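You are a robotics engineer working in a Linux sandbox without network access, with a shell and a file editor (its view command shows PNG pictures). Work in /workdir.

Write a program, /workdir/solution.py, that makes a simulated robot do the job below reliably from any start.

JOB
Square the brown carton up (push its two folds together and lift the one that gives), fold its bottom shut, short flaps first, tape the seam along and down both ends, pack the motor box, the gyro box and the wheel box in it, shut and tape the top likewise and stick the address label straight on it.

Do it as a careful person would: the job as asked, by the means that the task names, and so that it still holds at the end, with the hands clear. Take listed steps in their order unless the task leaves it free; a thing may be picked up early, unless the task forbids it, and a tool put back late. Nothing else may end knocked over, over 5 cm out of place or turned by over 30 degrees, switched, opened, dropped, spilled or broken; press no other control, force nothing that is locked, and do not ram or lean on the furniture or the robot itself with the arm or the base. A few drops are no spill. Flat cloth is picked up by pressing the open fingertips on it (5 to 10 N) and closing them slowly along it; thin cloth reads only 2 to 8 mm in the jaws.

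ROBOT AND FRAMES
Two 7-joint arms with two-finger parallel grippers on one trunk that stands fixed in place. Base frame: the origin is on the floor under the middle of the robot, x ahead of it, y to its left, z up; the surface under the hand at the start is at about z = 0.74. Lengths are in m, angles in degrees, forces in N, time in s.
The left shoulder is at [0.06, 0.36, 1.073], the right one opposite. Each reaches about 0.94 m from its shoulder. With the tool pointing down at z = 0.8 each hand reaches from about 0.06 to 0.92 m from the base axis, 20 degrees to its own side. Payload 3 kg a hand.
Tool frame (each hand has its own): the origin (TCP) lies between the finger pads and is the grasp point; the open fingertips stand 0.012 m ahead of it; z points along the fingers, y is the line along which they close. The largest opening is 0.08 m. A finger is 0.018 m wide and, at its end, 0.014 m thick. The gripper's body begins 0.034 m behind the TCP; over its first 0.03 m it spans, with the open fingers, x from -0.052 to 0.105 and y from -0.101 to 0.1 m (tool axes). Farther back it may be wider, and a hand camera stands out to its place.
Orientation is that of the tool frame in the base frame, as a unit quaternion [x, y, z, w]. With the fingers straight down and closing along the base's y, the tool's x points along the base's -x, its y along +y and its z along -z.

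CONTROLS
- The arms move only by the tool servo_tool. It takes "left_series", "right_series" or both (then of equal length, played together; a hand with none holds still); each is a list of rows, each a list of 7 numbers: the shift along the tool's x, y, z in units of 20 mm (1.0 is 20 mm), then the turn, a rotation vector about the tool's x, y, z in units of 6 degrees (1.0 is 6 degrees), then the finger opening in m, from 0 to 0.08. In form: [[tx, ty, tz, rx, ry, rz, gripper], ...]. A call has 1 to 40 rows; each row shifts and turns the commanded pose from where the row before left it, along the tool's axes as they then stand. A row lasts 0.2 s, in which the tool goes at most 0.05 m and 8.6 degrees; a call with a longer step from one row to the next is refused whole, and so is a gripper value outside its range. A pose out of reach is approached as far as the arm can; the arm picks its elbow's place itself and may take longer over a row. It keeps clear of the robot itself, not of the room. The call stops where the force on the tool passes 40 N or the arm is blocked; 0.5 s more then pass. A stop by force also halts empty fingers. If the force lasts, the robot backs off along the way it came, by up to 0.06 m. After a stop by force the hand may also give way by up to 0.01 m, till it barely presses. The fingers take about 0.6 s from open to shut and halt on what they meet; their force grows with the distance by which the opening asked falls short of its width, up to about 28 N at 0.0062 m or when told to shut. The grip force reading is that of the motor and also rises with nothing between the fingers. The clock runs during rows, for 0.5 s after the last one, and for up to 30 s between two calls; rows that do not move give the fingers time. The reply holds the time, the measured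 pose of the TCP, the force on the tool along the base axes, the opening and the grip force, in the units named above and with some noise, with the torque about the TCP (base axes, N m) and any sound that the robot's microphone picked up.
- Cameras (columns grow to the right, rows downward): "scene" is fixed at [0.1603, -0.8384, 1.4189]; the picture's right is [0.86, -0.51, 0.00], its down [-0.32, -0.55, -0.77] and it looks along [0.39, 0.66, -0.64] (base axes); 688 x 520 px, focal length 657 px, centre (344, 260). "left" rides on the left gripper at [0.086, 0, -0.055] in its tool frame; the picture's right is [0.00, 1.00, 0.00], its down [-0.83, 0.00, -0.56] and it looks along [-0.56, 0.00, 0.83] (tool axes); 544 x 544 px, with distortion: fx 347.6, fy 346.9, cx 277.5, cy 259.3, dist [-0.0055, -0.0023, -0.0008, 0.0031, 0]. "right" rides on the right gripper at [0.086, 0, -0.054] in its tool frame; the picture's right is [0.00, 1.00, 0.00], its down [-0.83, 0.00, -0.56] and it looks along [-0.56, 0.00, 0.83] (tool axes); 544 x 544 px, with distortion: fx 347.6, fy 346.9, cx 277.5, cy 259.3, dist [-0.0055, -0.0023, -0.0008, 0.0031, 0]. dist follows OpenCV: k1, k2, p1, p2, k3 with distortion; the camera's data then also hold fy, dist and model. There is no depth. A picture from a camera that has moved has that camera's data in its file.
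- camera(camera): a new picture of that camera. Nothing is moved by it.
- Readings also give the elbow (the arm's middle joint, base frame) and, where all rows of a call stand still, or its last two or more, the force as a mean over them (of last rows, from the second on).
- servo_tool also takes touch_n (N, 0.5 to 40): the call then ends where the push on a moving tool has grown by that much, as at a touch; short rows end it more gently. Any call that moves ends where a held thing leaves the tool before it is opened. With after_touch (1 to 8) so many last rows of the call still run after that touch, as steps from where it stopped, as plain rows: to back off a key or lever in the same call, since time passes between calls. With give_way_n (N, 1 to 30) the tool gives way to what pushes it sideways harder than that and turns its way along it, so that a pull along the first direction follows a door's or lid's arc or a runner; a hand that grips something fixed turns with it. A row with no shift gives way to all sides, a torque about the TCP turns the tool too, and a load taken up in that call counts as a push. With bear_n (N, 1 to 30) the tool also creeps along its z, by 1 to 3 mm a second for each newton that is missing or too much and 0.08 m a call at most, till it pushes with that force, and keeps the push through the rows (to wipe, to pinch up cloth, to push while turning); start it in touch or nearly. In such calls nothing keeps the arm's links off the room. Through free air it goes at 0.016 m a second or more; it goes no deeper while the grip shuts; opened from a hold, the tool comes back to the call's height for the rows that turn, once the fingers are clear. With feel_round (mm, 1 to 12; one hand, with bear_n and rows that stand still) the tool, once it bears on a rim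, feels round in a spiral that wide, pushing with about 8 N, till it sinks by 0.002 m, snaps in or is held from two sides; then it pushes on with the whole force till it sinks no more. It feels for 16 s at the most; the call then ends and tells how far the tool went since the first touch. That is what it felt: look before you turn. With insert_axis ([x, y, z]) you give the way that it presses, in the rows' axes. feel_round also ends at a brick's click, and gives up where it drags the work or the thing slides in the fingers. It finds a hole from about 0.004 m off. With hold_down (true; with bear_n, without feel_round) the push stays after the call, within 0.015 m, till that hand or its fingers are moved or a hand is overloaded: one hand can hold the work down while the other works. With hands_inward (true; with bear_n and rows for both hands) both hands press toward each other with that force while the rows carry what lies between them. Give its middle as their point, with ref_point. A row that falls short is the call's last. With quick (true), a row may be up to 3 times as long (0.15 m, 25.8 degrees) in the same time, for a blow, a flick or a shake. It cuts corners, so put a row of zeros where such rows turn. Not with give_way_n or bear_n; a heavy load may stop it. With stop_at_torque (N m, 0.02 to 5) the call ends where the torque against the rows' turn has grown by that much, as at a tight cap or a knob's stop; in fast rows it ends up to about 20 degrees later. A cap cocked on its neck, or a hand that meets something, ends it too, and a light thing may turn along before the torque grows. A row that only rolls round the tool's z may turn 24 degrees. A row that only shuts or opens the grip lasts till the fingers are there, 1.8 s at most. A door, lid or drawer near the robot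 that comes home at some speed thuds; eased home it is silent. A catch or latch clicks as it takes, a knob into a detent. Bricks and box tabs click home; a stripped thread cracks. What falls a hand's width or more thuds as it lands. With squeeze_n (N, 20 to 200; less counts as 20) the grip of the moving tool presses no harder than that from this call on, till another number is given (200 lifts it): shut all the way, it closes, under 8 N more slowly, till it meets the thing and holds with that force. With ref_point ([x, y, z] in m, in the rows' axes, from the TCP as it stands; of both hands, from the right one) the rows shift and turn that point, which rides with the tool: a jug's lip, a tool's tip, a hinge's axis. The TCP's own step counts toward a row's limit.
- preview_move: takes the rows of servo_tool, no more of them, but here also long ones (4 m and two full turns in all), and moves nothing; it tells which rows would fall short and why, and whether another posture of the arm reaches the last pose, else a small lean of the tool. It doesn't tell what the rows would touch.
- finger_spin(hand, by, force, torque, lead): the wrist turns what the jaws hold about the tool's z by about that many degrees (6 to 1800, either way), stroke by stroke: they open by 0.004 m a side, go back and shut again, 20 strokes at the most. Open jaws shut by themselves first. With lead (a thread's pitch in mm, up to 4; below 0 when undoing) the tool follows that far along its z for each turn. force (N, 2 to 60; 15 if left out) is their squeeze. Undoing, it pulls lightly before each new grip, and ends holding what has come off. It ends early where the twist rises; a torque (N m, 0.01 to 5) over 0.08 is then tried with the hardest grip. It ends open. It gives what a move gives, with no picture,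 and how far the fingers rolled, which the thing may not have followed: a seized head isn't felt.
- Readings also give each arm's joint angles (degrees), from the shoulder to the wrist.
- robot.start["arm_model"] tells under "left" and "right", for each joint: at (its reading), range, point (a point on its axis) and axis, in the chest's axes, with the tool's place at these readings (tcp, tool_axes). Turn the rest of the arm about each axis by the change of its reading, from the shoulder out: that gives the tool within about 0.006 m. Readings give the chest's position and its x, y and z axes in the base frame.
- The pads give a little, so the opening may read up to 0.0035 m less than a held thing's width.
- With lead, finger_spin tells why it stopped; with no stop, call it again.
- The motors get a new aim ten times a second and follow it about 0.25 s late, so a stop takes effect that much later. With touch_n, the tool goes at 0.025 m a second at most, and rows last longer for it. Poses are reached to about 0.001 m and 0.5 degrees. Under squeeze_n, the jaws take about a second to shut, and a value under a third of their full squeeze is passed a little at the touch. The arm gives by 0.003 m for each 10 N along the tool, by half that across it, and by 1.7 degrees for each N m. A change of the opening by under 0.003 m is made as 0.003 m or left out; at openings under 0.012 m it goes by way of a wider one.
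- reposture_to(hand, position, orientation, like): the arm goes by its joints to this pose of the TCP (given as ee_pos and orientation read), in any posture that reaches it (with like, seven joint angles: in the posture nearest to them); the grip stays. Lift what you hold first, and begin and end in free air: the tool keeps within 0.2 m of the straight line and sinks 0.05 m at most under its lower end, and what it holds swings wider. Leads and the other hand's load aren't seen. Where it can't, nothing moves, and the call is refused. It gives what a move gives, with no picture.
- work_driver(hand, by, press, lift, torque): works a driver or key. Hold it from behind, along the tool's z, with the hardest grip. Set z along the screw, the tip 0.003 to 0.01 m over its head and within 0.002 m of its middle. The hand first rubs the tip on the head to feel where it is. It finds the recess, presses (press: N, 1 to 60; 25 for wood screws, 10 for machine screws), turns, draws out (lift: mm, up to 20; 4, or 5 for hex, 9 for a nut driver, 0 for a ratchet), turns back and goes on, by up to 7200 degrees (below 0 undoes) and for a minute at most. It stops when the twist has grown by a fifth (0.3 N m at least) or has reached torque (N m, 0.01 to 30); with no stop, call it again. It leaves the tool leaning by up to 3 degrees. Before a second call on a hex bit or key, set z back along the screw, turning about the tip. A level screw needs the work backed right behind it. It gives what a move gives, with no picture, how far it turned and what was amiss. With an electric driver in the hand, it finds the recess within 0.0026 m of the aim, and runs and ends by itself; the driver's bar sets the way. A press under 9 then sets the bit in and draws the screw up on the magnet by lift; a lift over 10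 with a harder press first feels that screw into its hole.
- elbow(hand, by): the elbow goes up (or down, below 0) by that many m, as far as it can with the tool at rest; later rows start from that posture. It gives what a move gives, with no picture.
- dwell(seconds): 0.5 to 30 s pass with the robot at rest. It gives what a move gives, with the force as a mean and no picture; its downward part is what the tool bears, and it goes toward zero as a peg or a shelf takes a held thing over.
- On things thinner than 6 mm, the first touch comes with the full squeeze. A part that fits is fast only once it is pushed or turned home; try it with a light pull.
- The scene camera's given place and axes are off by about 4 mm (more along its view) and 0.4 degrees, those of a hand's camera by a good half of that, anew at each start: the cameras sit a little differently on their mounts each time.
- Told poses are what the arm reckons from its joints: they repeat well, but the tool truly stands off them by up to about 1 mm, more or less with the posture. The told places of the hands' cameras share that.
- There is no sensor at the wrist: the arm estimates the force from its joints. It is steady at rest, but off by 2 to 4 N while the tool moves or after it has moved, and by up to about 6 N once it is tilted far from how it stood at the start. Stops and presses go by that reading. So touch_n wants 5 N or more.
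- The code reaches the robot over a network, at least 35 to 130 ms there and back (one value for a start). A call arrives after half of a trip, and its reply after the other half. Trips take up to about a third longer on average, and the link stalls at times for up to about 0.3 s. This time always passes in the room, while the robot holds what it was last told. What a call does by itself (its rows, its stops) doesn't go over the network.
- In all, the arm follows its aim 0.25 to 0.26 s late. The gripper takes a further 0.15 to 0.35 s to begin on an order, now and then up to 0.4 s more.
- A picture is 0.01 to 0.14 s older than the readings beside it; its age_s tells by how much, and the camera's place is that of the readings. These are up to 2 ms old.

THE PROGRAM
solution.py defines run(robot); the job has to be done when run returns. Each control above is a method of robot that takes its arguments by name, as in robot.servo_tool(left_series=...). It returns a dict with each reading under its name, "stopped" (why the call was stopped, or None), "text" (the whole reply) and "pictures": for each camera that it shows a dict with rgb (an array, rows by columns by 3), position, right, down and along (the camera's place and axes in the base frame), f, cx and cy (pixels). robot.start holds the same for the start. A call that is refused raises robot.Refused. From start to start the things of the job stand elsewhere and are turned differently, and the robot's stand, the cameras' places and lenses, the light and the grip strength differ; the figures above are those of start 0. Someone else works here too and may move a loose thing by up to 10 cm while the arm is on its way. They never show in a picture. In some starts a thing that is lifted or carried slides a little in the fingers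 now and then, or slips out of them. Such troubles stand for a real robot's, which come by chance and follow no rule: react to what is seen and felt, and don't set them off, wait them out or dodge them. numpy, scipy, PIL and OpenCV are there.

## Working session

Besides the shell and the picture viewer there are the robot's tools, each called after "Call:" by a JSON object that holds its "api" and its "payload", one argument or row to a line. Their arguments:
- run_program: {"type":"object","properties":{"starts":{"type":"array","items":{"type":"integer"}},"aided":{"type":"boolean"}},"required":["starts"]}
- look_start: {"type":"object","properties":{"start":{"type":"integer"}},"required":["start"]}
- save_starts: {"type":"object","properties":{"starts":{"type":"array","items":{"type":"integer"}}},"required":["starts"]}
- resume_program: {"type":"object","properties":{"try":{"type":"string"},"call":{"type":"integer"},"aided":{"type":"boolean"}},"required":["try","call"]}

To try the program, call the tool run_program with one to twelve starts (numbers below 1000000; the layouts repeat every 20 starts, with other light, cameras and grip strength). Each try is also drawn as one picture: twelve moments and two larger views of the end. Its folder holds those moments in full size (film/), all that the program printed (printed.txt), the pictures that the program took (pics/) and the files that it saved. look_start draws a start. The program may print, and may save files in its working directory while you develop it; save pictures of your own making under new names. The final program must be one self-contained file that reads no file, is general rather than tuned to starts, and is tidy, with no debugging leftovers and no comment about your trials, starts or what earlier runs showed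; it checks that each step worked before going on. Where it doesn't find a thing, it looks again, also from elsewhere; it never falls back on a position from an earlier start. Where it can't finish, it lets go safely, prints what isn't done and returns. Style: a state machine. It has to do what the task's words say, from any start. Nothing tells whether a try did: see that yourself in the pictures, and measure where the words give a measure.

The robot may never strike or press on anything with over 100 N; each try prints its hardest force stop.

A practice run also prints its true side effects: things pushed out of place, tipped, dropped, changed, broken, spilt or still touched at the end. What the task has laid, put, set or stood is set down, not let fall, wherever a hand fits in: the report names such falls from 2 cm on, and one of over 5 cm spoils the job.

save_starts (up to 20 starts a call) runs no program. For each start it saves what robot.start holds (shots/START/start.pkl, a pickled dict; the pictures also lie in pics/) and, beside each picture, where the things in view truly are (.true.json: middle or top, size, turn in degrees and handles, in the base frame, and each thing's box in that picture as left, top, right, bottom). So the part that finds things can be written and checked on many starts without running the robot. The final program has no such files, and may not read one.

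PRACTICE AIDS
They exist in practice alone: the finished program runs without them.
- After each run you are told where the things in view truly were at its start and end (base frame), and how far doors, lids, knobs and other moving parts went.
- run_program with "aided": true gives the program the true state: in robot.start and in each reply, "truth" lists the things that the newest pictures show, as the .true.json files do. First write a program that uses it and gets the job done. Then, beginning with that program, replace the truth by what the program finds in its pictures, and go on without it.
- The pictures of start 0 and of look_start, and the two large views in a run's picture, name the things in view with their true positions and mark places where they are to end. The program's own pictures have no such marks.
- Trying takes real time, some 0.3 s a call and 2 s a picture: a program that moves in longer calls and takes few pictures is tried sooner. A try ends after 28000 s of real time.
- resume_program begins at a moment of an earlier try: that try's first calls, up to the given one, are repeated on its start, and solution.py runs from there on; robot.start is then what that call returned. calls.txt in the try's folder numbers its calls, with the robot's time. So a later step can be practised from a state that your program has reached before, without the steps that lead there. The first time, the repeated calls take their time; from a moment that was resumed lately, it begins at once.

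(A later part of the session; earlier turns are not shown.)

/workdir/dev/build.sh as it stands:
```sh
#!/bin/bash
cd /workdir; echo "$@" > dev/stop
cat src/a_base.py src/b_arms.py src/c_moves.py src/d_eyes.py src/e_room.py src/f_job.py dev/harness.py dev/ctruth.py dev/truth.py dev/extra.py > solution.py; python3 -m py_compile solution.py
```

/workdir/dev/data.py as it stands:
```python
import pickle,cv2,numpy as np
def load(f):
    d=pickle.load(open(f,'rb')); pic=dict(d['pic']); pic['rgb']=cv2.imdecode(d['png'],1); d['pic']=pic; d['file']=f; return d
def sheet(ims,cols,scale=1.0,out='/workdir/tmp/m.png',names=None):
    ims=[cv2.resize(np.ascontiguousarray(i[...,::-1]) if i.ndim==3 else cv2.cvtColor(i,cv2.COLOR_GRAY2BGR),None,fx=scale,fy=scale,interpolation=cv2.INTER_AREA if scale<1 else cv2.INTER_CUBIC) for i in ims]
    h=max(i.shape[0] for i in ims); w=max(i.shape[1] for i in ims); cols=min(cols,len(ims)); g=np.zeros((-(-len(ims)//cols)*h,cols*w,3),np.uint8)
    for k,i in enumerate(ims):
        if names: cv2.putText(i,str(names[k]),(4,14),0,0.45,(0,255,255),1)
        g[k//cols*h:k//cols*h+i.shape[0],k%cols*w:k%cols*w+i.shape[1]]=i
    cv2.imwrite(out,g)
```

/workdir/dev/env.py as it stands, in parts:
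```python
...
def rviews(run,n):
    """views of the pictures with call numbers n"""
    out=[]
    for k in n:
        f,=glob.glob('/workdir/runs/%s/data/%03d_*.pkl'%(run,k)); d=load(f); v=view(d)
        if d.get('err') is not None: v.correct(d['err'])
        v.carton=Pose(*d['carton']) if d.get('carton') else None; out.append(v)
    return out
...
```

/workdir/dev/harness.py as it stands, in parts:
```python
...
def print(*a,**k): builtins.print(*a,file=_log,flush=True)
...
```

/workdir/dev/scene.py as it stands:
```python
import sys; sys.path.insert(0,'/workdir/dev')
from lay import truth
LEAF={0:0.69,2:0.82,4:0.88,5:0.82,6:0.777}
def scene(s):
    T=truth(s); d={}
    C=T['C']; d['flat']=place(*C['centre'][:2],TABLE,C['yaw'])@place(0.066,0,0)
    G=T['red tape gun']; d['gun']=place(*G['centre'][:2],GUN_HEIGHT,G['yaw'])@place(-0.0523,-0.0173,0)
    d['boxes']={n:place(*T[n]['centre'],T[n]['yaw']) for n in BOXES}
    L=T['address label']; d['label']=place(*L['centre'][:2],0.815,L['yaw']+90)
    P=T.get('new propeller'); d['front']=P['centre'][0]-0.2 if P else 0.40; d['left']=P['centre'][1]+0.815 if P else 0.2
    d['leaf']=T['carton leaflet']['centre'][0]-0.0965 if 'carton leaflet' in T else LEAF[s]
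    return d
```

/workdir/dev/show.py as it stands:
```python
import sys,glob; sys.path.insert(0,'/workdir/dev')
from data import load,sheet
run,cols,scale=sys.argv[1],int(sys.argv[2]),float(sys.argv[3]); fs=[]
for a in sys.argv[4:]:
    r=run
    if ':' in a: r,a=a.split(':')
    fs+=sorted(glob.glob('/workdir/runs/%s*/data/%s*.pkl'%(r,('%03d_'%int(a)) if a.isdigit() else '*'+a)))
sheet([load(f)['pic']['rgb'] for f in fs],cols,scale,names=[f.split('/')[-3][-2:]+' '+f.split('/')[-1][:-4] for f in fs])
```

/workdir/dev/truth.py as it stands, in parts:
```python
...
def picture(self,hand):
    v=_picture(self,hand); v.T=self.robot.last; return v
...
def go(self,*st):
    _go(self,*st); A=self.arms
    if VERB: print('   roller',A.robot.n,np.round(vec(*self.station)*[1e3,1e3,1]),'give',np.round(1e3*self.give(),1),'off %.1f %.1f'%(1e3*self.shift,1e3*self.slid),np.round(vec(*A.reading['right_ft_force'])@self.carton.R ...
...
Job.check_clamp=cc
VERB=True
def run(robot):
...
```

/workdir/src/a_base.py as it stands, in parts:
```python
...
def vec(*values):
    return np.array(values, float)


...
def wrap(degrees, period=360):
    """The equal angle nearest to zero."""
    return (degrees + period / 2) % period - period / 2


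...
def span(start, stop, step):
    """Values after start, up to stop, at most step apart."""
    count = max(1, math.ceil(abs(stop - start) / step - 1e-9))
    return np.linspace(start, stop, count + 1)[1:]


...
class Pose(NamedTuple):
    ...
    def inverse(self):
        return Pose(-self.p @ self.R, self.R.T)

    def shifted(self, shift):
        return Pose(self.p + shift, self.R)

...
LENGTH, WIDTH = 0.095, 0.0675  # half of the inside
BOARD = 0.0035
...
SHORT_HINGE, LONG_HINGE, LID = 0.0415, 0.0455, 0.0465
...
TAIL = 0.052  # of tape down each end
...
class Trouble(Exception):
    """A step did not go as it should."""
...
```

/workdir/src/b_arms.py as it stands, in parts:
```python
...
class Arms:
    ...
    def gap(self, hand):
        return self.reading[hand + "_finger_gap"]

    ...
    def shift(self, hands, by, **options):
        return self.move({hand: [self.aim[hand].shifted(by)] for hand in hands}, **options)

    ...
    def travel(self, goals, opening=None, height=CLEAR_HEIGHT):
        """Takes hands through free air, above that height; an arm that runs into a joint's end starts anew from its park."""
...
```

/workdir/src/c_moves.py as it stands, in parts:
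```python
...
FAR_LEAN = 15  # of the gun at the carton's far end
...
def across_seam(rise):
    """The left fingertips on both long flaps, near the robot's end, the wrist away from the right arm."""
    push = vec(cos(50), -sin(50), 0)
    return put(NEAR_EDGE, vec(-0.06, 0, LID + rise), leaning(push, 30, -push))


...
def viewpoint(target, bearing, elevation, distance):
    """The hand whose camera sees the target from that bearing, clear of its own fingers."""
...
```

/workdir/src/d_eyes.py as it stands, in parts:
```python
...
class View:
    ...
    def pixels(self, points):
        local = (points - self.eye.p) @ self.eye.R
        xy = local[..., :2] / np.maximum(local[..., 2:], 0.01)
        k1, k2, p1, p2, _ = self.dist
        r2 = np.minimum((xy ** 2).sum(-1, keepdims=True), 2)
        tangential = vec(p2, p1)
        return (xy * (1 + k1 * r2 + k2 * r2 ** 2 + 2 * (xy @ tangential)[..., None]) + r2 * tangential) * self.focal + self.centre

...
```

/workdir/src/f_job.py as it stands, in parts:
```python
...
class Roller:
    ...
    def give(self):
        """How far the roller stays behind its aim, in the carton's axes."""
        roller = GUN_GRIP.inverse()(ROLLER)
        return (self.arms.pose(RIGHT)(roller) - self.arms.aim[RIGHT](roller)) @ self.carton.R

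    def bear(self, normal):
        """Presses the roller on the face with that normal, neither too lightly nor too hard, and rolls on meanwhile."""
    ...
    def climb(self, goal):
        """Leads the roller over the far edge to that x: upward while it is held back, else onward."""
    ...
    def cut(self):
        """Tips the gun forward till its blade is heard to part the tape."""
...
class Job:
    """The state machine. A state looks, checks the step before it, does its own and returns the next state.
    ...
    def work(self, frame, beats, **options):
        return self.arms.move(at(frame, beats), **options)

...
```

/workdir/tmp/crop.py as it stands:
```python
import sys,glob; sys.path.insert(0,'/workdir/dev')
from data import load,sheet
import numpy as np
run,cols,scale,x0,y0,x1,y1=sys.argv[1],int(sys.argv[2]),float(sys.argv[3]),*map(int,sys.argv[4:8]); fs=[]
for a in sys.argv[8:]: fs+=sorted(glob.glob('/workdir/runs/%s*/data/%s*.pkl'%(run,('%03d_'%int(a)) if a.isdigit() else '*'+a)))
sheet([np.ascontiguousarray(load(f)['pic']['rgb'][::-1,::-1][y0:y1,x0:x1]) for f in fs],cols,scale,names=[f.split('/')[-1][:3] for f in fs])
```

View /workdir/tmp/m.png

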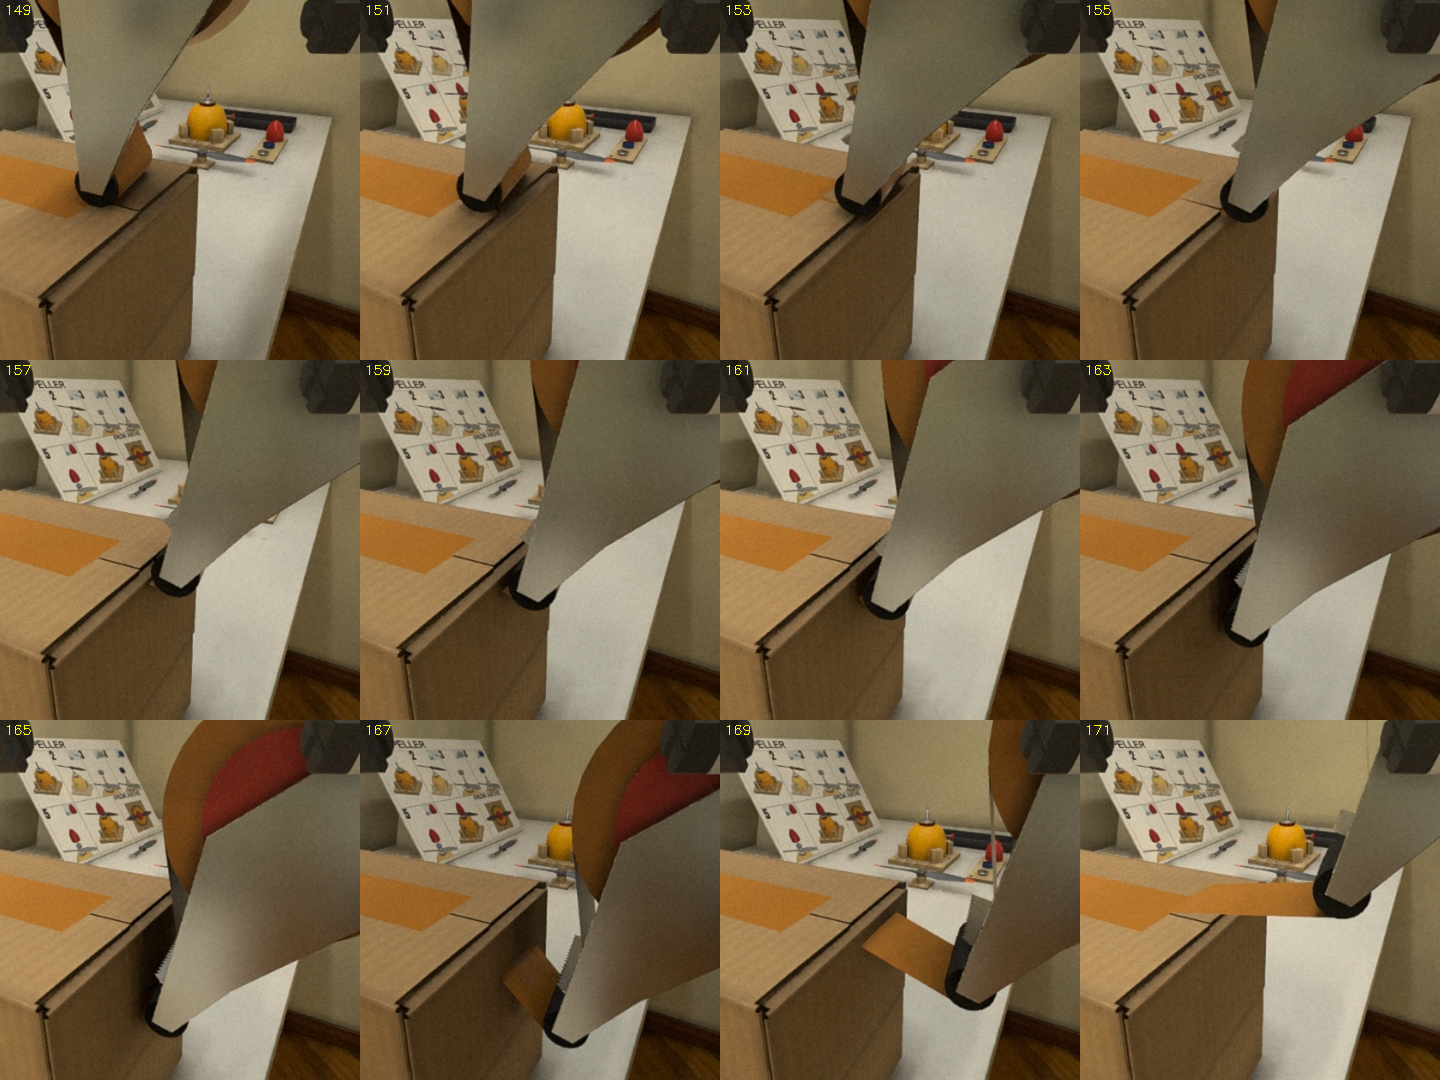

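```bash
cd /workdir; cat > tmp/t1.py <<'EOF'
exec(open('/workdir/dev/env.py').read())
def back(v,px,plane):
    f=lambda q:v.pixels(plane(vec(q[0],q[1],0))[None])[0]-px
    return least_squares(f,[0,0],x_scale=0.01).x
for n,pts in ((157,[(70,213),(118,181),(48,292),(196,170)]),(149,[(75,217),(45,298),(196,170)]),(151,[(95,217),(48,297)]),(153,[(73,217),(48,297)])):
    v,=rviews('070_start44',[n]); P=v.carton.shifted(LID*Z)
    print(n,[np.round(1e3*back(v,vec(543-(x+100),543-(y+130)),P),1) for x,y in pts])
EOF
python3 tmp/t1.py
cat > dev/extra.py <<'EOF'
def roll_tape_on(self, roller):
    carton, end, top = self.carton, LENGTH + BOARD, LID
    roller.go((end + 0.025, top - TAIL - 0.006, FAR_LEAN), (end + 0.005, top - TAIL, FAR_LEAN))
    roller.bear(X)
    for z in span(-TAIL,-0.003,0.004): roller.go((end + 0.005, top +z, FAR_LEAN))
    roller.go((end + 0.005, top + 0.013, FAR_LEAN))
    roller.climb(end - 0.009)
    roller.go((end - 0.013, top + 0.0065, FAR_LEAN))
    roller.bear(Z)
    for x in span(end-0.013,end-0.075,0.004): roller.go((x, top + 0.0065, FAR_LEAN))
    self.work(carton, [{LEFT: across_seam(0.05)}], step=0.015)
    self.arms.travel({LEFT: viewpoint(carton(vec(-0.07,0,top-0.005)), carton.yaw+100, 35, 0.2)},height=0.9)
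    def shot():
        self.picture(LEFT)
    for x in span(end-0.075,-0.03,0.004): roller.go((x, top + 0.0075, np.interp(x,(-0.03,end-0.075),(-10,FAR_LEAN))))
    for x in span(-0.03,-0.098,0.004): roller.go((x, top + 0.0075, -10)); shot()
    roller.go((-0.11,top+0.02,-10)); shot()
    raise Trouble('x')
Job.roll_tape_on=roll_tape_on
EOF
dev/build.sh turn_over trouble
```

```text
157 [array([-58.2,  33.8]), array([-64.4,  -9.3]), array([-81.5,  85. ]), array([-105.7,  -41.5])]
149 [array([-62.7,  36.7]), array([-82.4,  87.9]), array([-105.6,  -41.4])]
151 [array([-72.1,  33.5]), array([-83.1,  87.1])]
153 [array([-61.8,  36.9]), array([-83.1,  87.2])]
```

Call:
{"api": "resume_program", "payload": {
  "try": "065_start44",
  "call": 129
}}

```text
start 44: the program ran to its end; ended at 374 s after 98 calls; force stops 0; side effects: parcel gun is still touched; picture: runs/071_start44/film.png
truly, at the start (base frame, m): brown carton middle [0.567, -0.225, 0.742], turned 3.0 degrees; motor box middle [0.533, 0.113, 0.758], turned 100.0 degrees; brown carton inside top [0.569, -0.264, 0.811], turned 3.0 degrees; gyro box middle [0.774, 0.15, 0.753], turned 80.0 degrees; wheel box middle [0.549, -0.044, 0.755], turned -82.0 degrees; address label middle [0.743, 0.022, 0.815], turned -113.0 degrees; label feeder middle [0.778, 0.007, 0.777], turned -113.0 degrees; brown carton left bottom flap middle [0.543, -0.302, 0.748], turned to 0.0 degrees (shut 90.0, open 0.0); brown carton front bottom flap middle [0.571, -0.304, 0.742], turned to 0.0 degrees (shut 90.0, open 0.0); red tape gun middle [0.667, -0.449, 0.769], turned 15.0 degrees; brown carton left wall middle [0.539, -0.226, 0.748], turned to 2.0 degrees (shut 90.0, open 0.0); brown carton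 back bottom flap middle [0.706, -0.297, 0.75], turned to 0.0 degrees (shut 90.0, open 0.0); new propeller middle [0.599, -0.61, 0.765], turned 0.0 degrees; brown carton left top flap middle [0.535, -0.151, 0.748], turned to 0.0 degrees (shut 90.0, open 0.0); brown carton back wall middle [0.701, -0.218, 0.75], turned to 178.0 degrees (shut 90.0, open 0.0); brown carton front top flap middle [0.563, -0.146, 0.742], turned to 0.0 degrees (shut 90.0, open 0.0)
truly, at the end (base frame, m): brown carton middle [0.554, -0.101, 0.853], turned -180.0 degrees; motor box middle [0.533, 0.113, 0.758], turned 100.0 degrees; brown carton inside top [0.555, -0.17, 0.892], turned -180.0 degrees; gyro box middle [0.774, 0.15, 0.753], turned 80.0 degrees; wheel box middle [0.629, 0.065, 0.755], turned -67.0 degrees; address label middle [0.743, 0.022, 0.815], turned -113.0 degrees; red tape gun middle [0.622, -0.329, 1.121], turned 3.0 degrees; brown carton right bottom flap middle [0.493, -0.17, 0.892], turned to 92.7 degrees (shut 90.0, open 0.0); brown carton front bottom flap middle [0.554, -0.135, 0.897], turned to 90.5 degrees (shut 90.0, open 0.0); brown carton right wall middle [0.458, -0.171, 0.853], turned to 90.3 degrees (shut 90.0, open 0.0); brown carton back bottom flap middle [0.556, -0.205, 0.897], turned to 90.6 degrees (shut 90.0, open 0.0); brown carton back wall middle [0.556, -0.239, 0.853], turned to 89.7 degrees (shut 90.0, open 0.0); brown carton right top flap middle [0.458, -0.17, 0.778], turned to 0.0 degrees (shut 90.0, open 0.0); brown carton left wall middle [0.652, -0.17, 0.853], turned to 90.3 degrees (shut 90.0, open 0.0); brown carton front top flap middle [0.554, -0.101, 0.774], turned to 0.2 degrees (shut 90.0, open 0.0); brown carton back top flap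 middle [0.556, -0.239, 0.774], turned to 1.0 degrees (shut 90.0, open 0.0)
truly, parts that move: brown carton left bottom flap turns from 90 (shut) to 0 (open) degrees: 0 at the start, 0 to 0 on the way, 0 at the end; brown carton front bottom flap turns from 90 (shut) to 0 (open) degrees: 0 at the start, 0 to 90.5 on the way, 90.5 at the end; brown carton left wall turns from 90 (shut) to 0 (open) degrees: 2 at the start, 2 to 90.3 on the way, 90.3 at the end; brown carton back bottom flap turns from 90 (shut) to 0 (open) degrees: 0 at the start, 0 to 90.6 on the way, 90.6 at the end; brown carton left top flap turns from 90 (shut) to 0 (open) degrees: 0 at the start, 0 to 0 on the way, 0 at the end; brown carton back wall turns from 90 (shut) to 0 (open) degrees: 178 at the start, 89.6 to 178 on the way, 89.7 at the end; brown carton front top flap turns from 90 (shut) to 0 (open) degrees: 0 at the start, 0 to 0.5 on the way, 0.2 at the end; brown carton right bottom flap turns from 90 (shut) to 0 (open) degrees: 92.4 at the start, 92.4 to 92.8 on the way, 92.7 at the end
```

```bash
cd /workdir; cat runs/071_start44/log.txt | cut -c1-200 | grep -A1 SOUND | grep -v '^--' | cut -c1-70; python3 tmp/crop.py 071_start44 6 1.0 150 200 400 400 tape_left
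```

```text
   SOUND 138 ['rip']
   roller 138 [104.   6.  15.] give [ 6.2 -2.7 -2. ] off 2.1 0.0 [ 4. 
   SOUND 140 ['rip']
   roller 140 [104.  13.  15.] give [ 6.2 -2.6 -2.4] off 2.1 0.0 [ 5. 
   SOUND 145 ['rip']
   roller 145 [104.  32.  15.] give [ 5.6 -2.8 -2.6] off 2.1 0.0 [ 5. 
   SOUND 154 ['rip']
   roller 154 [86. 53. 15.] give [-2.7  0.3  4.2] off 2.1 0.0 [1. 1. 4
   SOUND 156 ['rip']
   roller 156 [78. 53. 15.] give [-2.9  0.3  4. ] off 2.1 0.0 [1. 3. 5
   SOUND 160 ['rip']
   roller 160 [62. 53. 15.] give [-3.2  0.4  3.8] off 2.1 0.0 [1. 2. 4
   SOUND 164 ['rip']
   roller 164 [47. 53. 15.] give [-3.4  0.1  3.9] off 2.1 0.0 [1. 1. 7
   SOUND 168 ['rip']
   roller 168 [31. 53. 15.] give [-2.4  0.4  3.8] off 2.1 0.0 [2. 2. 6
   SOUND 174 ['rip']
   roller 174 [16. 54. 11.] give [-2.5  0.1  3.1] off 2.1 0.0 [0. 2. 5
   SOUND 179 ['rip']
   roller 179 [-3. 54.  2.] give [-1.6 -0.   2.9] off 2.1 0.0 [2. 2. 7
   SOUND 183 ['rip']
   roller 183 [-19.  54.  -5.] give [0.3 0.2 3.1] off 2.1 0.0 [ 1.  2.
   SOUND 189 ['rip']
   roller 189 [-38.  54. -10.] give [ 2.  -0.5  2.9] off 2.1 0.0 [ 2. 
   SOUND 197 ['rip']
   roller 197 [-54.  54. -10.] give [ 1.4 -0.8  3.1] off 2.1 0.0 [ 2. 
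   SOUND 205 ['rip']
   roller 205 [-70.  54. -10.] give [ 1.9 -1.1  3. ] off 2.1 0.0 [ 2. 
   SOUND 224 ['snap']
tape: x
```

View /workdir/tmp/m.png

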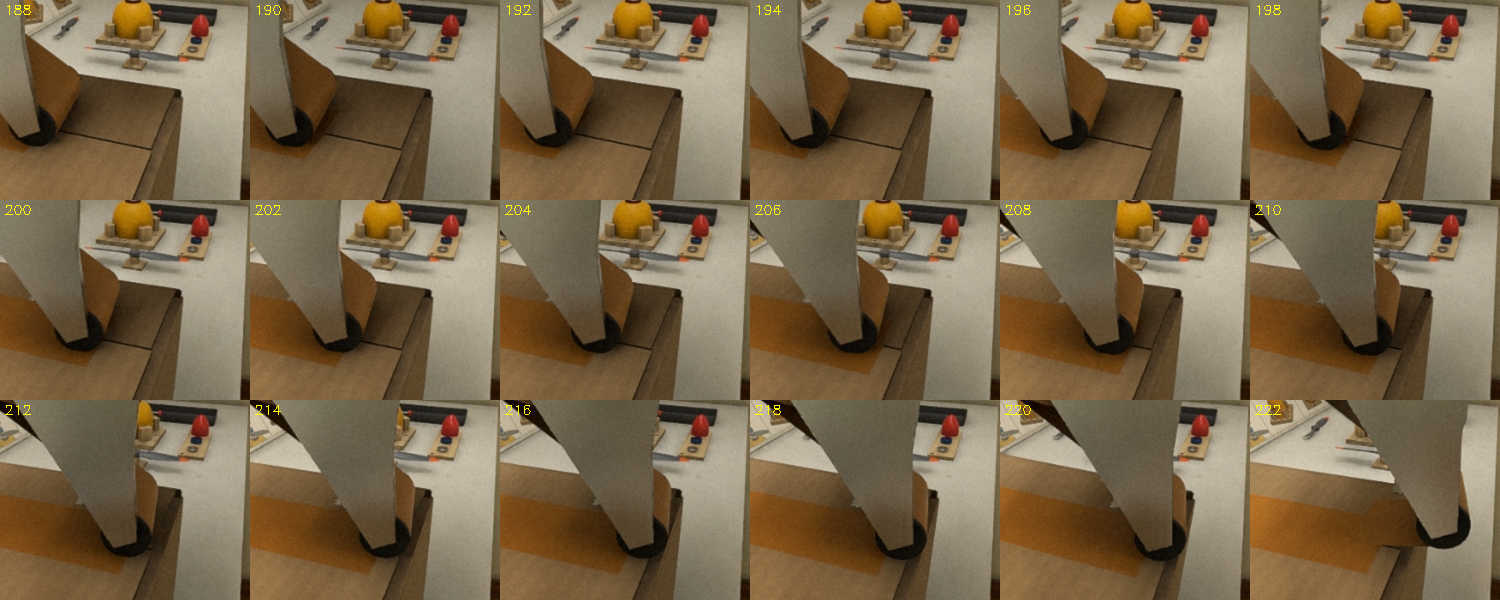

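```bash
cd /workdir; sed -i 's/^VERB=True/VERB=False/' dev/truth.py; cat > dev/extra.py <<'EOF'
_roll=Job.roll_tape_on
def fine(roller,*stations,step=0.003):
    out=[]
    for st in stations:
        a,b=vec(*roller.station),vec(*st)
        for s in span(0,1,step/max(np.hypot(*(b-a)[:2]),step)):
            roller.arms.heard=''; roller.go(a+s*(b-a))
            if roller.arms.heard.strip():
                g=roller.give(); out.append('%s@(%.0f,%.0f)'%(roller.arms.heard.strip(),1e3*(roller.station[0]+g[0]),1e3*(roller.station[1]+g[2]-LID)))
    return out
def roll_tape_on(self, roller):
    carton, end, top = self.carton, LENGTH + BOARD, LID
    _roll(self,roller)
    for k in range(8):
        x0=-0.044-0.002*k
        x,z,lean=roller.station
        roller.go((x-0.025,z,lean),(x-0.025,top+0.03,-40),(x0,top+0.03,-25),(x0,top+0.006,-25))
        o=fine(roller,(-end + 0.025, top + 0.0055, -38), (-end + 0.012, top + 0.0055, -46),(-end + 0.002, top + 0.0055, -50), (-end - 0.007, top + 0.009, -55), (-end - 0.013, top + 0.002, -55),
                  (-end - 0.011, top - 0.006, -55), (-end - 0.006, top - 0.012, -55),(-end - 0.006, top - 0.035, -55))
        print(k,x0,*o)
        try: roller.cut()
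        except Trouble as e: print(e)
Job.roll_tape_on=roll_tape_on
EOF
dev/build.sh turn_over trouble
```

```text
(no output)
```

Call:
{"api": "resume_program", "payload": {
  "try": "065_start44",
  "call": 129
}}

```text
start 44: the program ran to its end; ended at 741 s after 383 calls; force stops 0; side effects: none; picture: runs/072_start44/film.png
truly, at the start (base frame, m): brown carton middle [0.567, -0.225, 0.742], turned 3.0 degrees; motor box middle [0.533, 0.113, 0.758], turned 100.0 degrees; brown carton inside top [0.569, -0.264, 0.811], turned 3.0 degrees; gyro box middle [0.774, 0.15, 0.753], turned 80.0 degrees; wheel box middle [0.549, -0.044, 0.755], turned -82.0 degrees; address label middle [0.743, 0.022, 0.815], turned -113.0 degrees; label feeder middle [0.778, 0.007, 0.777], turned -113.0 degrees; brown carton left bottom flap middle [0.543, -0.302, 0.748], turned to 0.0 degrees (shut 90.0, open 0.0); brown carton front bottom flap middle [0.571, -0.304, 0.742], turned to 0.0 degrees (shut 90.0, open 0.0); red tape gun middle [0.667, -0.449, 0.769], turned 15.0 degrees; brown carton left wall middle [0.539, -0.226, 0.748], turned to 2.0 degrees (shut 90.0, open 0.0); brown carton back bottom flap middle [0.706, -0.297, 0.75], turned to 0.0 degrees (shut 90.0, open 0.0); new propeller middle [0.599, -0.61, 0.765], turned 0.0 degrees; brown carton left top flap middle [0.535, -0.151, 0.748], turned to 0.0 degrees (shut 90.0, open 0.0); brown carton back wall middle [0.701, -0.218, 0.75], turned to 178.0 degrees (shut 90.0, open 0.0); brown carton front top flap middle [0.563, -0.146, 0.742], turned to 0.0 degrees (shut 90.0, open 0.0)
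truly, at the end (base frame, m): brown carton middle [0.555, -0.099, 0.853], turned -179.0 degrees; motor box middle [0.533, 0.113, 0.758], turned 100.0 degrees; brown carton inside top [0.556, -0.168, 0.892], turned -179.0 degrees; gyro box middle [0.774, 0.15, 0.753], turned 80.0 degrees; wheel box middle [0.629, 0.065, 0.755], turned -67.0 degrees; address label middle [0.743, 0.022, 0.815], turned -113.0 degrees; brown carton front bottom flap middle [0.556, -0.134, 0.897], turned to 90.5 degrees (shut 90.0, open 0.0); brown carton right bottom flap middle [0.495, -0.169, 0.892], turned to 92.3 degrees (shut 90.0, open 0.0); brown carton left bottom flap middle [0.62, -0.168, 0.893], turned to 91.8 degrees (shut 90.0, open 0.0); brown carton back bottom flap middle [0.559, -0.203, 0.898], turned to 89.5 degrees (shut 90.0, open 0.0); brown carton right wall middle [0.461, -0.171, 0.853], turned to 90.9 degrees (shut 90.0, open 0.0); brown carton left wall middle [0.654, -0.166, 0.853], turned to 90.9 degrees (shut 90.0, open 0.0); brown carton back wall middle [0.56, -0.238, 0.853], turned to 89.1 degrees (shut 90.0, open 0.0); brown carton front top flap middle [0.555, -0.1, 0.774], turned to 1.1 degrees (shut 90.0, open 0.0); brown carton right top flap middle [0.461, -0.17, 0.778], turned to 0.0 degrees (shut 90.0, open 0.0); label feeder middle [0.778, 0.007, 0.777], turned -113.0 degrees
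truly, parts that move: brown carton left bottom flap turns from 90 (shut) to 0 (open) degrees: 0 at the start, 0 to 91.8 on the way, 91.8 at the end; brown carton front bottom flap turns from 90 (shut) to 0 (open) degrees: 0 at the start, 0 to 90.5 on the way, 90.5 at the end; brown carton left wall turns from 90 (shut) to 0 (open) degrees: 2 at the start, 2 to 90.9 on the way, 90.9 at the end; brown carton back bottom flap turns from 90 (shut) to 0 (open) degrees: 0 at the start, 0 to 90.5 on the way, 89.5 at the end; brown carton left top flap turns from 90 (shut) to 0 (open) degrees: 0 at the start, 0 to 0 on the way, -0 at the end; brown carton back wall turns from 90 (shut) to 0 (open) degrees: 178 at the start, 89.1 to 178 on the way, 89.1 at the end; brown carton front top flap turns from 90 (shut) to 0 (open) degrees: 0 at the start, 0 to 1.1 on the way, 1.1 at the end; brown carton right bottom flap turns from 90 (shut) to 0 (open) degrees: 92.4 at the start, 92.3 to 92.4 on the way, 92.3 at the end
```

```bash
cd /workdir; cat runs/072_start44/log.txt | cut -c1-200 | grep -v SOUND; python3 dev/show.py 072_start44 2 1 check_tape_right
```

```text
resumed /workdir/runs/065_start44/ck_129_tape.pkl
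0 -0.044 rip@(-49,11) rip@(-65,11)
1 -0.046 rip@(-49,11) rip@(-65,11)
2 -0.048 rip@(-63,11)
3 -0.049999999999999996 rip@(-66,11)
4 -0.052 rip@(-64,11)
5 -0.054 rip@(-64,11)
6 -0.055999999999999994 rip@(-65,11)
7 -0.057999999999999996 rip@(-63,12)
   roller shift 1.8 slid 0.0 gap 22.0
== put_gun_back call 488 t=710
== check_tape call 497 t=730
   500 carton at 0.558 -0.170 2 flaps 90 90 90 90  q0.96
   503 taped False
   506 taped False
   509 taped False
check_tape: the tape does not hold the seam from end to end
  512 t=740  l[0.649 -0.029 1.082] F[-1 1 -0] g79.9 j4=69| r[0.436 -0.295 1.082] F[-0 2 3] g79.9 j4=159| 
      l [  20   34   11   69   15   83 -107] elbow [0.28 0.26 1.29]
      r [  9 -40  -4 159  16  45 -50] elbow [-0.08 -0.39  1.37]
end 512 740.4 not done: ['tape the bottom', 'pack the motor box', 'pack the gyro box', 'pack the wheel box', 'fold the top shut', 'tape the top', 'stick the label on']
```

```bash
cd /workdir; cat > tmp/t2.py <<'EOF'
exec(open('/workdir/dev/env.py').read())
import re
for D in sorted(glob.glob('/workdir/runs/0[5-7]*')):
    fs=sorted(glob.glob(D+'/data/*check_tape*.pkl'))
    if not fs: continue
    T={}
    for f in fs[:4]: T.update(load(f)['T'])
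    log=open(D+'/log.txt').read()
    print(D[-11:],T.get('C',{}).get('yaw'),{''.join(w[0] for w in k.split()[1:]):v['now'] for k,v in T.items() if 'now' in v and 'top' not in k},re.findall(r'taped (\w+)',log),re.findall(r'roller shift.*',log)[:1], re.findall(r'carton at .*err.*',log)[-2:-1])
EOF
python3 tmp/t2.py;  python3 dev/show.py 072_start44 3 0.9 499 502 503
```

```text
056_start29 -162.0 {'bbf': 90.4, 'fbf': 90.7, 'rbf': 92.8, 'lbf': 101.4, 'bw': 92.9, 'rw': 87.1, 'lw': 87.1} [] [] ['carton at 0.528 -0.046 18 err   3.1   2.1   0.2 flaps 63 62 51 54 (98 97 52 52) sh 87.1 q0.92']
059_start22 -165.0 {'bbf': 90.3, 'fbf': 90.4, 'rbf': 91.8, 'lbf': 92.4, 'bw': 92.9, 'rw': 87.1, 'lw': 87.1} [] [] ['carton at 0.493 -0.137 6 err   1.6   2.6   0.2 flaps 0 0 4 8 (-0 -0 1 1) sh 87.1 q0.97']
059_start29 -163.0 {'bbf': 90.3, 'fbf': 90.5, 'rbf': 91.0, 'lbf': 94.3, 'bw': 92.9, 'rw': 87.1, 'lw': 87.1} [] [] ['carton at 0.529 -0.045 17 err   2.7   1.7   0.5 flaps 62 72 54 54 (93 90 51 51) sh 87.1 q0.92']
062_start42 -162.0 {'fbf': 90.4, 'lbf': 93.4, 'bbf': 90.3, 'rbf': 90.8, 'bw': 92.9, 'lw': 87.1, 'rw': 87.1} [] [] ['carton at 0.501 -0.134 6 err  -0.8   0.1   0.5 flaps 60 60 -49 -51 (58 61 -49 -51) sh 87.1 q0.80']
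064_start41 -169.0 {'fbf': 90.4, 'bbf': 90.3, 'lbf': 91.0, 'rbf': 93.3, 'bw': 92.8, 'lw': 87.2, 'rw': 87.2} [] [] []
065_start40 -169.0 {'bbf': 90.2, 'fbf': 90.4, 'rbf': 92.5, 'lbf': 91.6, 'bw': 92.9, 'rw': 87.1, 'lw': 87.1} ['True'] ['roller shift 10.4 slid 0.0 gap 23.6'] ['carton at 0.463 -0.257 18 flaps -2 -2 0 0 (-0 -0 -0 1) err   1.4   2.1   0.1 sh 87.1 q0.95']
065_start42 -162.0 {'fbf': 90.5, 'bbf': 90.2, 'rbf': 91.0, 'lbf': 94.3, 'bw': 92.9, 'lw': 87.1, 'rw': 87.1} ['False', 'False', 'False'] ['roller shift 2.0 slid 0.0 gap 22.2'] ['carton at 0.514 -0.101 19 flaps 52 74 50 54 (94 90 51 51) err  -0.7  -0.5   1.5 sh 87.1 q0.91']
065_start44 -180.0 {'fbf': 90.5, 'bbf': 90.3, 'lbf': 92.1, 'rbf': 92.4, 'bw': 89.6, 'lw': 90.4, 'rw': 90.4} ['False', 'False', 'False'] ['roller shift 0.7 slid 0.0 gap 22.0'] ['carton at 0.554 -0.172 10 flaps 76 68 50 54 (92 91 51 51) err   0.0  -0.8   0.5 sh 87.1 q0.90']
066_start44 -179.0 {'fbf': 90.5, 'bbf': 90.3, 'lbf': 92.1, 'rbf': 92.4, 'bw': 89.6, 'lw': 90.4, 'rw': 90.4} ['False', 'False', 'False'] ['roller shift 1.8 slid 0.0 gap 22.0'] []
067_start42 -162.0 {'fbf': 90.5, 'bbf': 90.2, 'rbf': 91.0, 'lbf': 94.3, 'bw': 92.9, 'lw': 87.1, 'rw': 87.1} ['True'] ['roller shift 6.2 slid 0.0 gap 22.6'] []
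068_start44 -179.0 {'fbf': 90.5, 'bbf': 90.3, 'lbf': 92.1, 'rbf': 92.4, 'bw': 89.6, 'lw': 90.4, 'rw': 90.4} ['False', 'False', 'False'] ['roller shift 2.2 slid 0.0 gap 22.0'] []
072_start44 None {} ['False', 'False', 'False'] ['roller shift 1.8 slid 0.0 gap 22.0'] []
```

View /workdir/tmp/m.png

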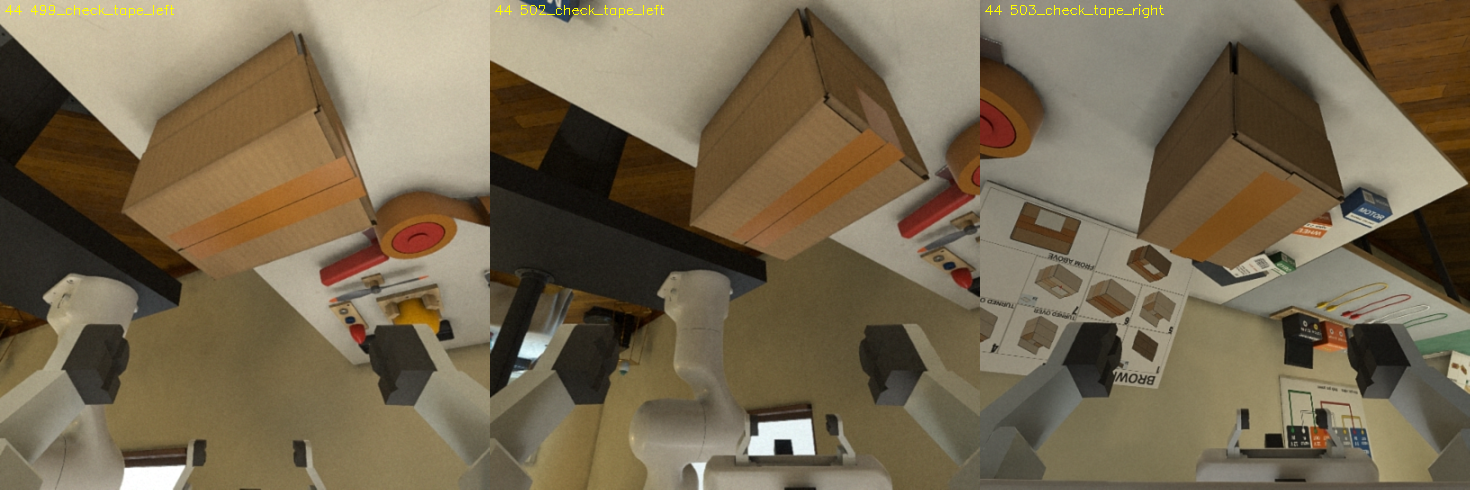

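```bash
cd /workdir; grep '==' runs/065_start44/log.txt | tr '\n' ' '; echo; for r in 065_start44 065_start42 065_start40; do python3 - <<EOF
exec(open('/workdir/dev/env.py').read())
for f in sorted(glob.glob('/workdir/runs/$r/data/*.pkl')):
    if any(k in f for k in('take_gun','_tape_','put_gun')):
        d=load(f); T=d['T']; g=T.get('red tape gun',{})
        print(f.split('/')[-1],[(k,T[k]['centre'],T[k]['yaw']) for k in('C','C back wall') if k in T], 'gun',g.get('centre'),g.get('yaw'),g.get('tilt'))
EOF
done
```

```text
== survey call 1 t=1 == make_room call 9 t=10 == make_room call 18 t=28 == place_flat call 20 t=33 == place_flat call 29 t=46 == square_up call 32 t=51 == place_tube call 49 t=99 == place_tube call 62 t=126 == stand_up call 66 t=133 == turn_to_bench call 79 t=169 == turn_to_bench call 90 t=192 == fold_short_flaps call 94 t=198 == fold_long_flaps call 105 t=233 == take_gun call 117 t=264 == tape call 129 t=286 == put_gun_back call 154 t=339 == check_tape call 162 t=357 Traceback (most recent call last):
  File "<stdin>", line 5, in <module>
KeyError: 'yaw'
Traceback (most recent call last):
  File "<stdin>", line 5, in <module>
KeyError: 'yaw'
Traceback (most recent call last):
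  File "<stdin>", line 5, in <module>
KeyError: 'yaw'
```

```bash
cd /workdir; for r in 065_start44 065_start42 065_start40; do python3 - <<EOF
exec(open('/workdir/dev/env.py').read())
print('$r')
for f in sorted(glob.glob('/workdir/runs/$r/data/*.pkl')):
    if any(k in f for k in('take_gun','_tape_','put_gun')):
        d=load(f); T=d['T']; g=T.get('red tape gun',{}); C=Pose(*d['carton'])
        s=''
        if 'C' in T: s+=' C dy %.1f dx %.1f yaw %.1f'%(1e3*C.inverse()(T['C']['centre'])[1]-69.25,1e3*C.inverse()(T['C']['centre'])[0],wrap(T['C']['yaw']-C.yaw,180))
        if g and 'right' in f: H=Pose(*d['hand']); s+=' gun in hand %s %s'%(np.round(1e3*H.inverse()(g['centre'])),np.round(1e3*H.inverse()(g['handles'][0])))
        print(f.split('/')[-1][:-4],s)
EOF
done
```

```text
065_start44
119_take_gun_left  C dy -1.0 dx 2.0 yaw 0.5
120_take_gun_right  C dy -1.0 dx 2.0 yaw 0.5
123_take_gun_right  C dy 0.9 dx 4.0 yaw -0.5 gun in hand [-62. -16. 300.] [ 21. -58. 318.]
125_take_gun_right  C dy 0.9 dx 4.0 yaw -0.5 gun in hand [-52.  18.  70.] [41.  0. 70.]
130_tape_right  C dy 2.5 dx 12.4 yaw -9.5 gun in hand [-53.  18.  -1.] [41.  0. -0.]
133_tape_right  C dy 1.5 dx 12.2 yaw -9.5 gun in hand [-52.  17.   1.] [42. -0.  1.]
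156_put_gun_back_right  C dy 1.2 dx 14.2 yaw -9.5 gun in hand [-53.  18.  -1.] [40.  0. -1.]
164_check_tape_left  C dy 2.3 dx 13.4 yaw -9.5
165_check_tape_right  C dy 2.3 dx 13.4 yaw -9.5
167_check_tape_left  C dy 1.9 dx -0.1 yaw -1.0
168_check_tape_right  C dy 1.9 dx -0.1 yaw -1.0
170_check_tape_left  C dy 1.9 dx -0.1 yaw -1.0
171_check_tape_right  C dy 1.9 dx -0.1 yaw -1.0
173_check_tape_left  C dy 1.9 dx -0.1 yaw -1.0
174_check_tape_right  C dy 1.9 dx -0.1 yaw -1.0
065_start42
111_take_gun_left  C dy -0.3 dx 3.2 yaw -0.0
112_take_gun_right  C dy -0.3 dx 3.2 yaw -0.0
115_take_gun_right  C dy 0.3 dx 5.5 yaw -1.5 gun in hand [-62. -20. 300.] [ 20. -65. 318.]
117_take_gun_right  C dy 0.3 dx 5.5 yaw -1.5 gun in hand [-51.  16.  71.] [43. -1. 71.]
122_tape_right  C dy 0.3 dx 5.5 yaw -1.5 gun in hand [-52.  17.   1.] [41.  1. -0.]
125_tape_right  C dy 0.3 dx 5.5 yaw -1.5 gun in hand [-52.  17.   1.] [42.  0. -0.]
147_put_gun_back_right  C dy 0.0 dx 6.4 yaw -0.5 gun in hand [-52.  17.   1.] [41.  0. -0.]
155_check_tape_left  C dy 1.3 dx 5.8 yaw -0.5
156_check_tape_right  C dy 1.3 dx 5.8 yaw -0.5
158_check_tape_left  C dy 1.3 dx 4.5 yaw -0.2
159_check_tape_right  C dy 1.3 dx 4.5 yaw -0.2
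161_check_tape_left  C dy 1.3 dx 4.5 yaw -0.2
162_check_tape_right  C dy 1.3 dx 4.5 yaw -0.2
164_check_tape_left  C dy 1.3 dx 4.5 yaw -0.2
165_check_tape_right  C dy 1.3 dx 4.5 yaw -0.2
065_start40
130_take_gun_left  C dy -1.2 dx 0.5 yaw 0.3
131_take_gun_right  C dy -1.2 dx 0.5 yaw 0.3
134_take_gun_right  C dy -2.4 dx 1.6 yaw 0.0 gun in hand [-56.  -4. 302.] [ 37. -15. 321.]
136_take_gun_right  C dy -2.4 dx 1.6 yaw 0.0 gun in hand [-51.  19.  70.] [43.  1. 70.]
141_tape_right  C dy -1.4 dx 1.8 yaw 0.0 gun in hand [-51.  18.   1.] [42.  0.  0.]
144_tape_right  C dy -1.4 dx 1.8 yaw 0.0 gun in hand [-51.  17.   1.] [42. -0.  0.]
166_put_gun_back_right  C dy -2.4 dx 1.6 yaw 0.0 gun in hand [-55.  18.   1.] [38.  1. -1.]
174_check_tape_left  C dy -1.4 dx 1.8 yaw 0.0
175_check_tape_right  C dy -1.4 dx 1.8 yaw 0.0
177_check_tape_left  C dy -1.7 dx 1.7 yaw 0.1
178_check_tape_right  C dy -1.7 dx 1.7 yaw 0.1
```

```bash
cd /workdir; cat > dev/extra.py <<'EOF'
def roll_tape_on(self, roller):
    carton, end, top = self.carton, LENGTH + BOARD, LID
    roller.go((end + 0.025, top - TAIL - 0.006, FAR_LEAN)); print('air',np.round(1e3*roller.give(),1),self.arms.reading['right_ft_force'])
    for d in (0.011,0.01,0.009,0.008,0.007,0.006,0.005,0.004):
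        self.arms.heard=''
        roller.go((end + 0.02, top - TAIL, FAR_LEAN),(end + d, top - TAIL, FAR_LEAN)); a=np.round(1e3*roller.give(),1)
        roller.go((end + d, top - 0.03, FAR_LEAN)); b=np.round(1e3*roller.give(),1),np.round(self.arms.reading['right_ft_force'],1),self.arms.heard
        roller.go((end + d, top - 0.008, FAR_LEAN))
        print(d,a,*b,np.round(1e3*roller.give(),1),self.arms.heard,self.arms.gap(RIGHT))
        if 'rip' in self.arms.heard: break
        roller.go((end + 0.02, top - 0.008, FAR_LEAN))
    raise Trouble('x')
Job.roll_tape_on=roll_tape_on
EOF
dev/build.sh turn_over trouble; grep -v '^ *[lr] \[' runs/065_start42/log.txt | sed -n '/== take_gun/,$p' | cut -c1-150; sed -n '118,146p' runs/065_start42/calls.txt | tr '\n' ';'
```

```text
== take_gun call 109 t=248
   112 carton at 0.514 -0.101 19 flaps 52 74 50 54 (94 90 51 51) err  -0.7  -0.5   1.5 sh 87.1 q0.91
   115 tape gun at 0.523 -0.425 18 err   1.2   0.9   0.0 q0.90
   117 tape gun at 0.523 -0.427 18 err   0.9  -0.5   0.3 q0.89
== tape call 121 t=270
   SOUND 142 ['snap']
   roller shift 2.0 slid 0.0 gap 22.2
== put_gun_back call 145 t=322
== check_tape call 153 t=339
   156 carton at 0.515 -0.100 18 flaps 90 90 90 90 (94 91 90 90) err  -0.7  -1.3   0.2 sh 87.1 q0.94
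   159 taped False
   162 taped False
   165 taped False
check_tape: the tape does not hold the seam from end to end
  168 t=350  l[0.596 0.053 1.081] F[0 -1 -0] g80.0 j4=102| r[0.433 -0.256 1.081] F[-1 2 1] g79.8 j4=155|  bbf=90.2 fbf=90.5 lbf=94.3 lw=87.1 rbf=91 | 
end 168 349.9 not done: ['tape the bottom', 'pack the motor box', 'pack the gyro box', 'pack the wheel box', 'fold the top shut', 'tape the top', 'sti
118 265.5 s servo_tool;119 267.1 s servo_tool;120 269.0 s servo_tool;121 270.0 s dwell;122 270.1 s camera;123 275.5 s servo_tool;124 277.8 s servo_tool;125 277.9 s camera;126 282.6 s servo_tool;127 283.6 s servo_tool;128 286.4 s servo_tool;129 287.4 s servo_tool;130 288.3 s servo_tool;131 289.3 s servo_tool;132 290.3 s servo_tool;133 291.2 s servo_tool;134 293.8 s servo_tool;135 295.4 s servo_tool;136 298.2 s servo_tool;137 299.5 s servo_tool;138 304.7 s servo_tool;139 307.5 s servo_tool;140 309.6 s servo_tool;141 310.9 s servo_tool;142 312.1 s servo_tool;143 318.4 s servo_tool;144 320.8 s servo_tool;145 321.8 s dwell;146 327.9 s servo_tool;
```

Call:
{"api": "resume_program", "payload": {
  "try": "065_start42",
  "call": 121
}}

```text
start 42: the program ran to its end; ended at 322 s after 29 calls; force stops 0; side effects: parcel back bottom is still touched; parcel front bottom is still touched; parcel gun is still touched; picture: runs/073_start42/film.png
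truly, at the start (base frame, m): motor box middle [0.446, 0.088, 0.758], turned 33.0 degrees; brown carton inside top [0.501, -0.103, 0.811], turned -80.0 degrees; wheel box middle [0.644, 0.141, 0.755], turned 132.0 degrees; address label middle [0.699, 0.009, 0.815], turned -102.0 degrees; brown carton back top flap middle [0.641, -0.214, 0.75], turned to 0.0 degrees (shut 90.0, open 0.0); red tape gun middle [0.566, -0.394, 0.769], turned 18.0 degrees; brown carton back wall middle [0.563, -0.229, 0.75], turned to 178.0 degrees (shut 90.0, open 0.0); brown carton right bottom flap middle [0.495, -0.269, 0.744], turned to -0.0 degrees (shut 90.0, open 0.0); brown carton back bottom flap middle [0.486, -0.243, 0.75], turned to 0.0 degrees (shut 90.0, open 0.0); brown carton front top flap middle [0.617, -0.082, 0.742], turned to 0.0 degrees (shut 90.0, open 0.0); brown carton left top flap middle [0.608, -0.055, 0.748], turned to 0.0 degrees (shut 90.0, open 0.0); label feeder middle [0.736, 0.001, 0.777], turned -102.0 degrees; brown carton left wall middle [0.534, -0.069, 0.748], turned to 2.0 degrees (shut 90.0, open 0.0); carton leaflet middle [0.926, -0.155, 0.873], turned -91.0 degrees; brown carton front bottom flap middle [0.461, -0.11, 0.742], turned to 0.0 degrees (shut 90.0, open 0.0); brown carton left bottom flap middle [0.46, -0.082, 0.748], turned to 0.0 degrees (shut 90.0, open 0.0)
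truly, at the end (base frame, m): brown carton middle [0.497, -0.033, 0.853], turned -163.0 degrees; motor box middle [0.446, 0.088, 0.758], turned 33.0 degrees; brown carton inside top [0.517, -0.099, 0.891], turned -163.0 degrees; wheel box middle [0.644, 0.141, 0.755], turned 132.0 degrees; address label middle [0.699, 0.009, 0.815], turned -102.0 degrees; brown carton right bottom flap middle [0.455, -0.12, 0.893], turned to 91.0 degrees (shut 90.0, open 0.0); brown carton back bottom flap middle [0.522, -0.134, 0.897], turned to 90.4 degrees (shut 90.0, open 0.0); brown carton right wall middle [0.422, -0.129, 0.853], turned to 87.1 degrees (shut 90.0, open 0.0); brown carton front bottom flap middle [0.507, -0.066, 0.897], turned to 90.5 degrees (shut 90.0, open 0.0); red tape gun middle [0.547, -0.204, 1.12], turned 101.0 degrees; brown carton back wall middle [0.532, -0.167, 0.853], turned to 92.9 degrees (shut 90.0, open 0.0); brown carton right top flap middle [0.422, -0.129, 0.778], turned to -0.0 degrees (shut 90.0, open 0.0); brown carton back top flap middle [0.532, -0.166, 0.774], turned to 1.0 degrees (shut 90.0, open 0.0); brown carton left wall middle [0.607, -0.071, 0.853], turned to 87.1 degrees (shut 90.0, open 0.0); brown carton left top flap middle [0.607, -0.071, 0.778], turned to 0.0 degrees (shut 90.0, open 0.0); label feeder middle [0.736, 0.001, 0.777], turned -102.0 degrees
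truly, parts that move: brown carton back top flap turns from 90 (shut) to 0 (open) degrees: 0 at the start, 0 to 1.1 on the way, 1 at the end; brown carton back wall turns from 90 (shut) to 0 (open) degrees: 178 at the start, 92.9 to 178 on the way, 92.9 at the end; brown carton right bottom flap turns from 90 (shut) to 0 (open) degrees: -0 at the start, -0 to 91 on the way, 91 at the end; brown carton back bottom flap turns from 90 (shut) to 0 (open) degrees: 0 at the start, 0 to 90.4 on the way, 90.4 at the end; brown carton front top flap turns from 90 (shut) to 0 (open) degrees: 0 at the start, 0 to 0 on the way, 0 at the end; brown carton left top flap turns from 90 (shut) to 0 (open) degrees: 0 at the start, 0 to 0 on the way, 0 at the end; brown carton left wall turns from 90 (shut) to 0 (open) degrees: 2 at the start, 2 to 87.1 on the way, 87.1 at the end; brown carton front bottom flap turns from 90 (shut) to 0 (open) degrees: 0 at the start, 0 to 90.5 on the way, 90.5 at the end
```

```bash
cd /workdir; cat runs/073_start42/log.txt | cut -c1-200 | grep -v SOUND
```

```text
resumed /workdir/runs/065_start42/ck_121_tape.pkl
air [ 1.5 -0.8  0.1] [0.1, 2.2, -4.5]
0.011 [ 3.  -1.  -0.9] [ 3.2 -0.6 -0.7] [ 1.1  1.3 -4.7]  [ 3.2 -0.5 -1.3]  0.0219
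0.01 [ 4.2 -0.8 -1. ] [ 3.8 -1.  -1.2] [ 1.8  1.  -5.1]  [ 4.1 -0.6 -1.6]  0.0219
0.009 [ 4.8 -1.1 -1.2] [ 4.7 -0.7 -1.3] [ 2.4  0.1 -4.1]  [ 4.9 -0.9 -1.9]  0.0219
0.008 [ 5.5 -0.5 -1.5] [ 5.3 -1.1 -2.1] [ 2.9  2.2 -6.1]  [ 5.1 -0.8 -2. ]  0.0219
0.007 [ 6.3 -0.3 -2.7] [ 6.4 -1.3 -2.8] [ 3.4  1.9 -6.5] rip [ 6.2 -1.5 -2.7] riprip 0.0219
   roller shift 0.0 slid 0.0 gap 21.9
tape: x
  150 t=322  l[0.459 -0.123 0.913] F[-2 -1 19] g59.8 j4=124| r[0.531 -0.210 1.172] F[0 1 -5] g21.9 j4=119| snap 
      l [ 42  20   4 124 -58  10  69] elbow [0.19 0.23 1.34]
      r [-19   6  12 119  73 111  52] elbow [ 0.17 -0.38  1.38]
end 150 321.7 not done: ['tape the bottom', 'pack the motor box', 'pack the gyro box', 'pack the wheel box', 'fold the top shut', 'tape the top', 'stick the label on']
```

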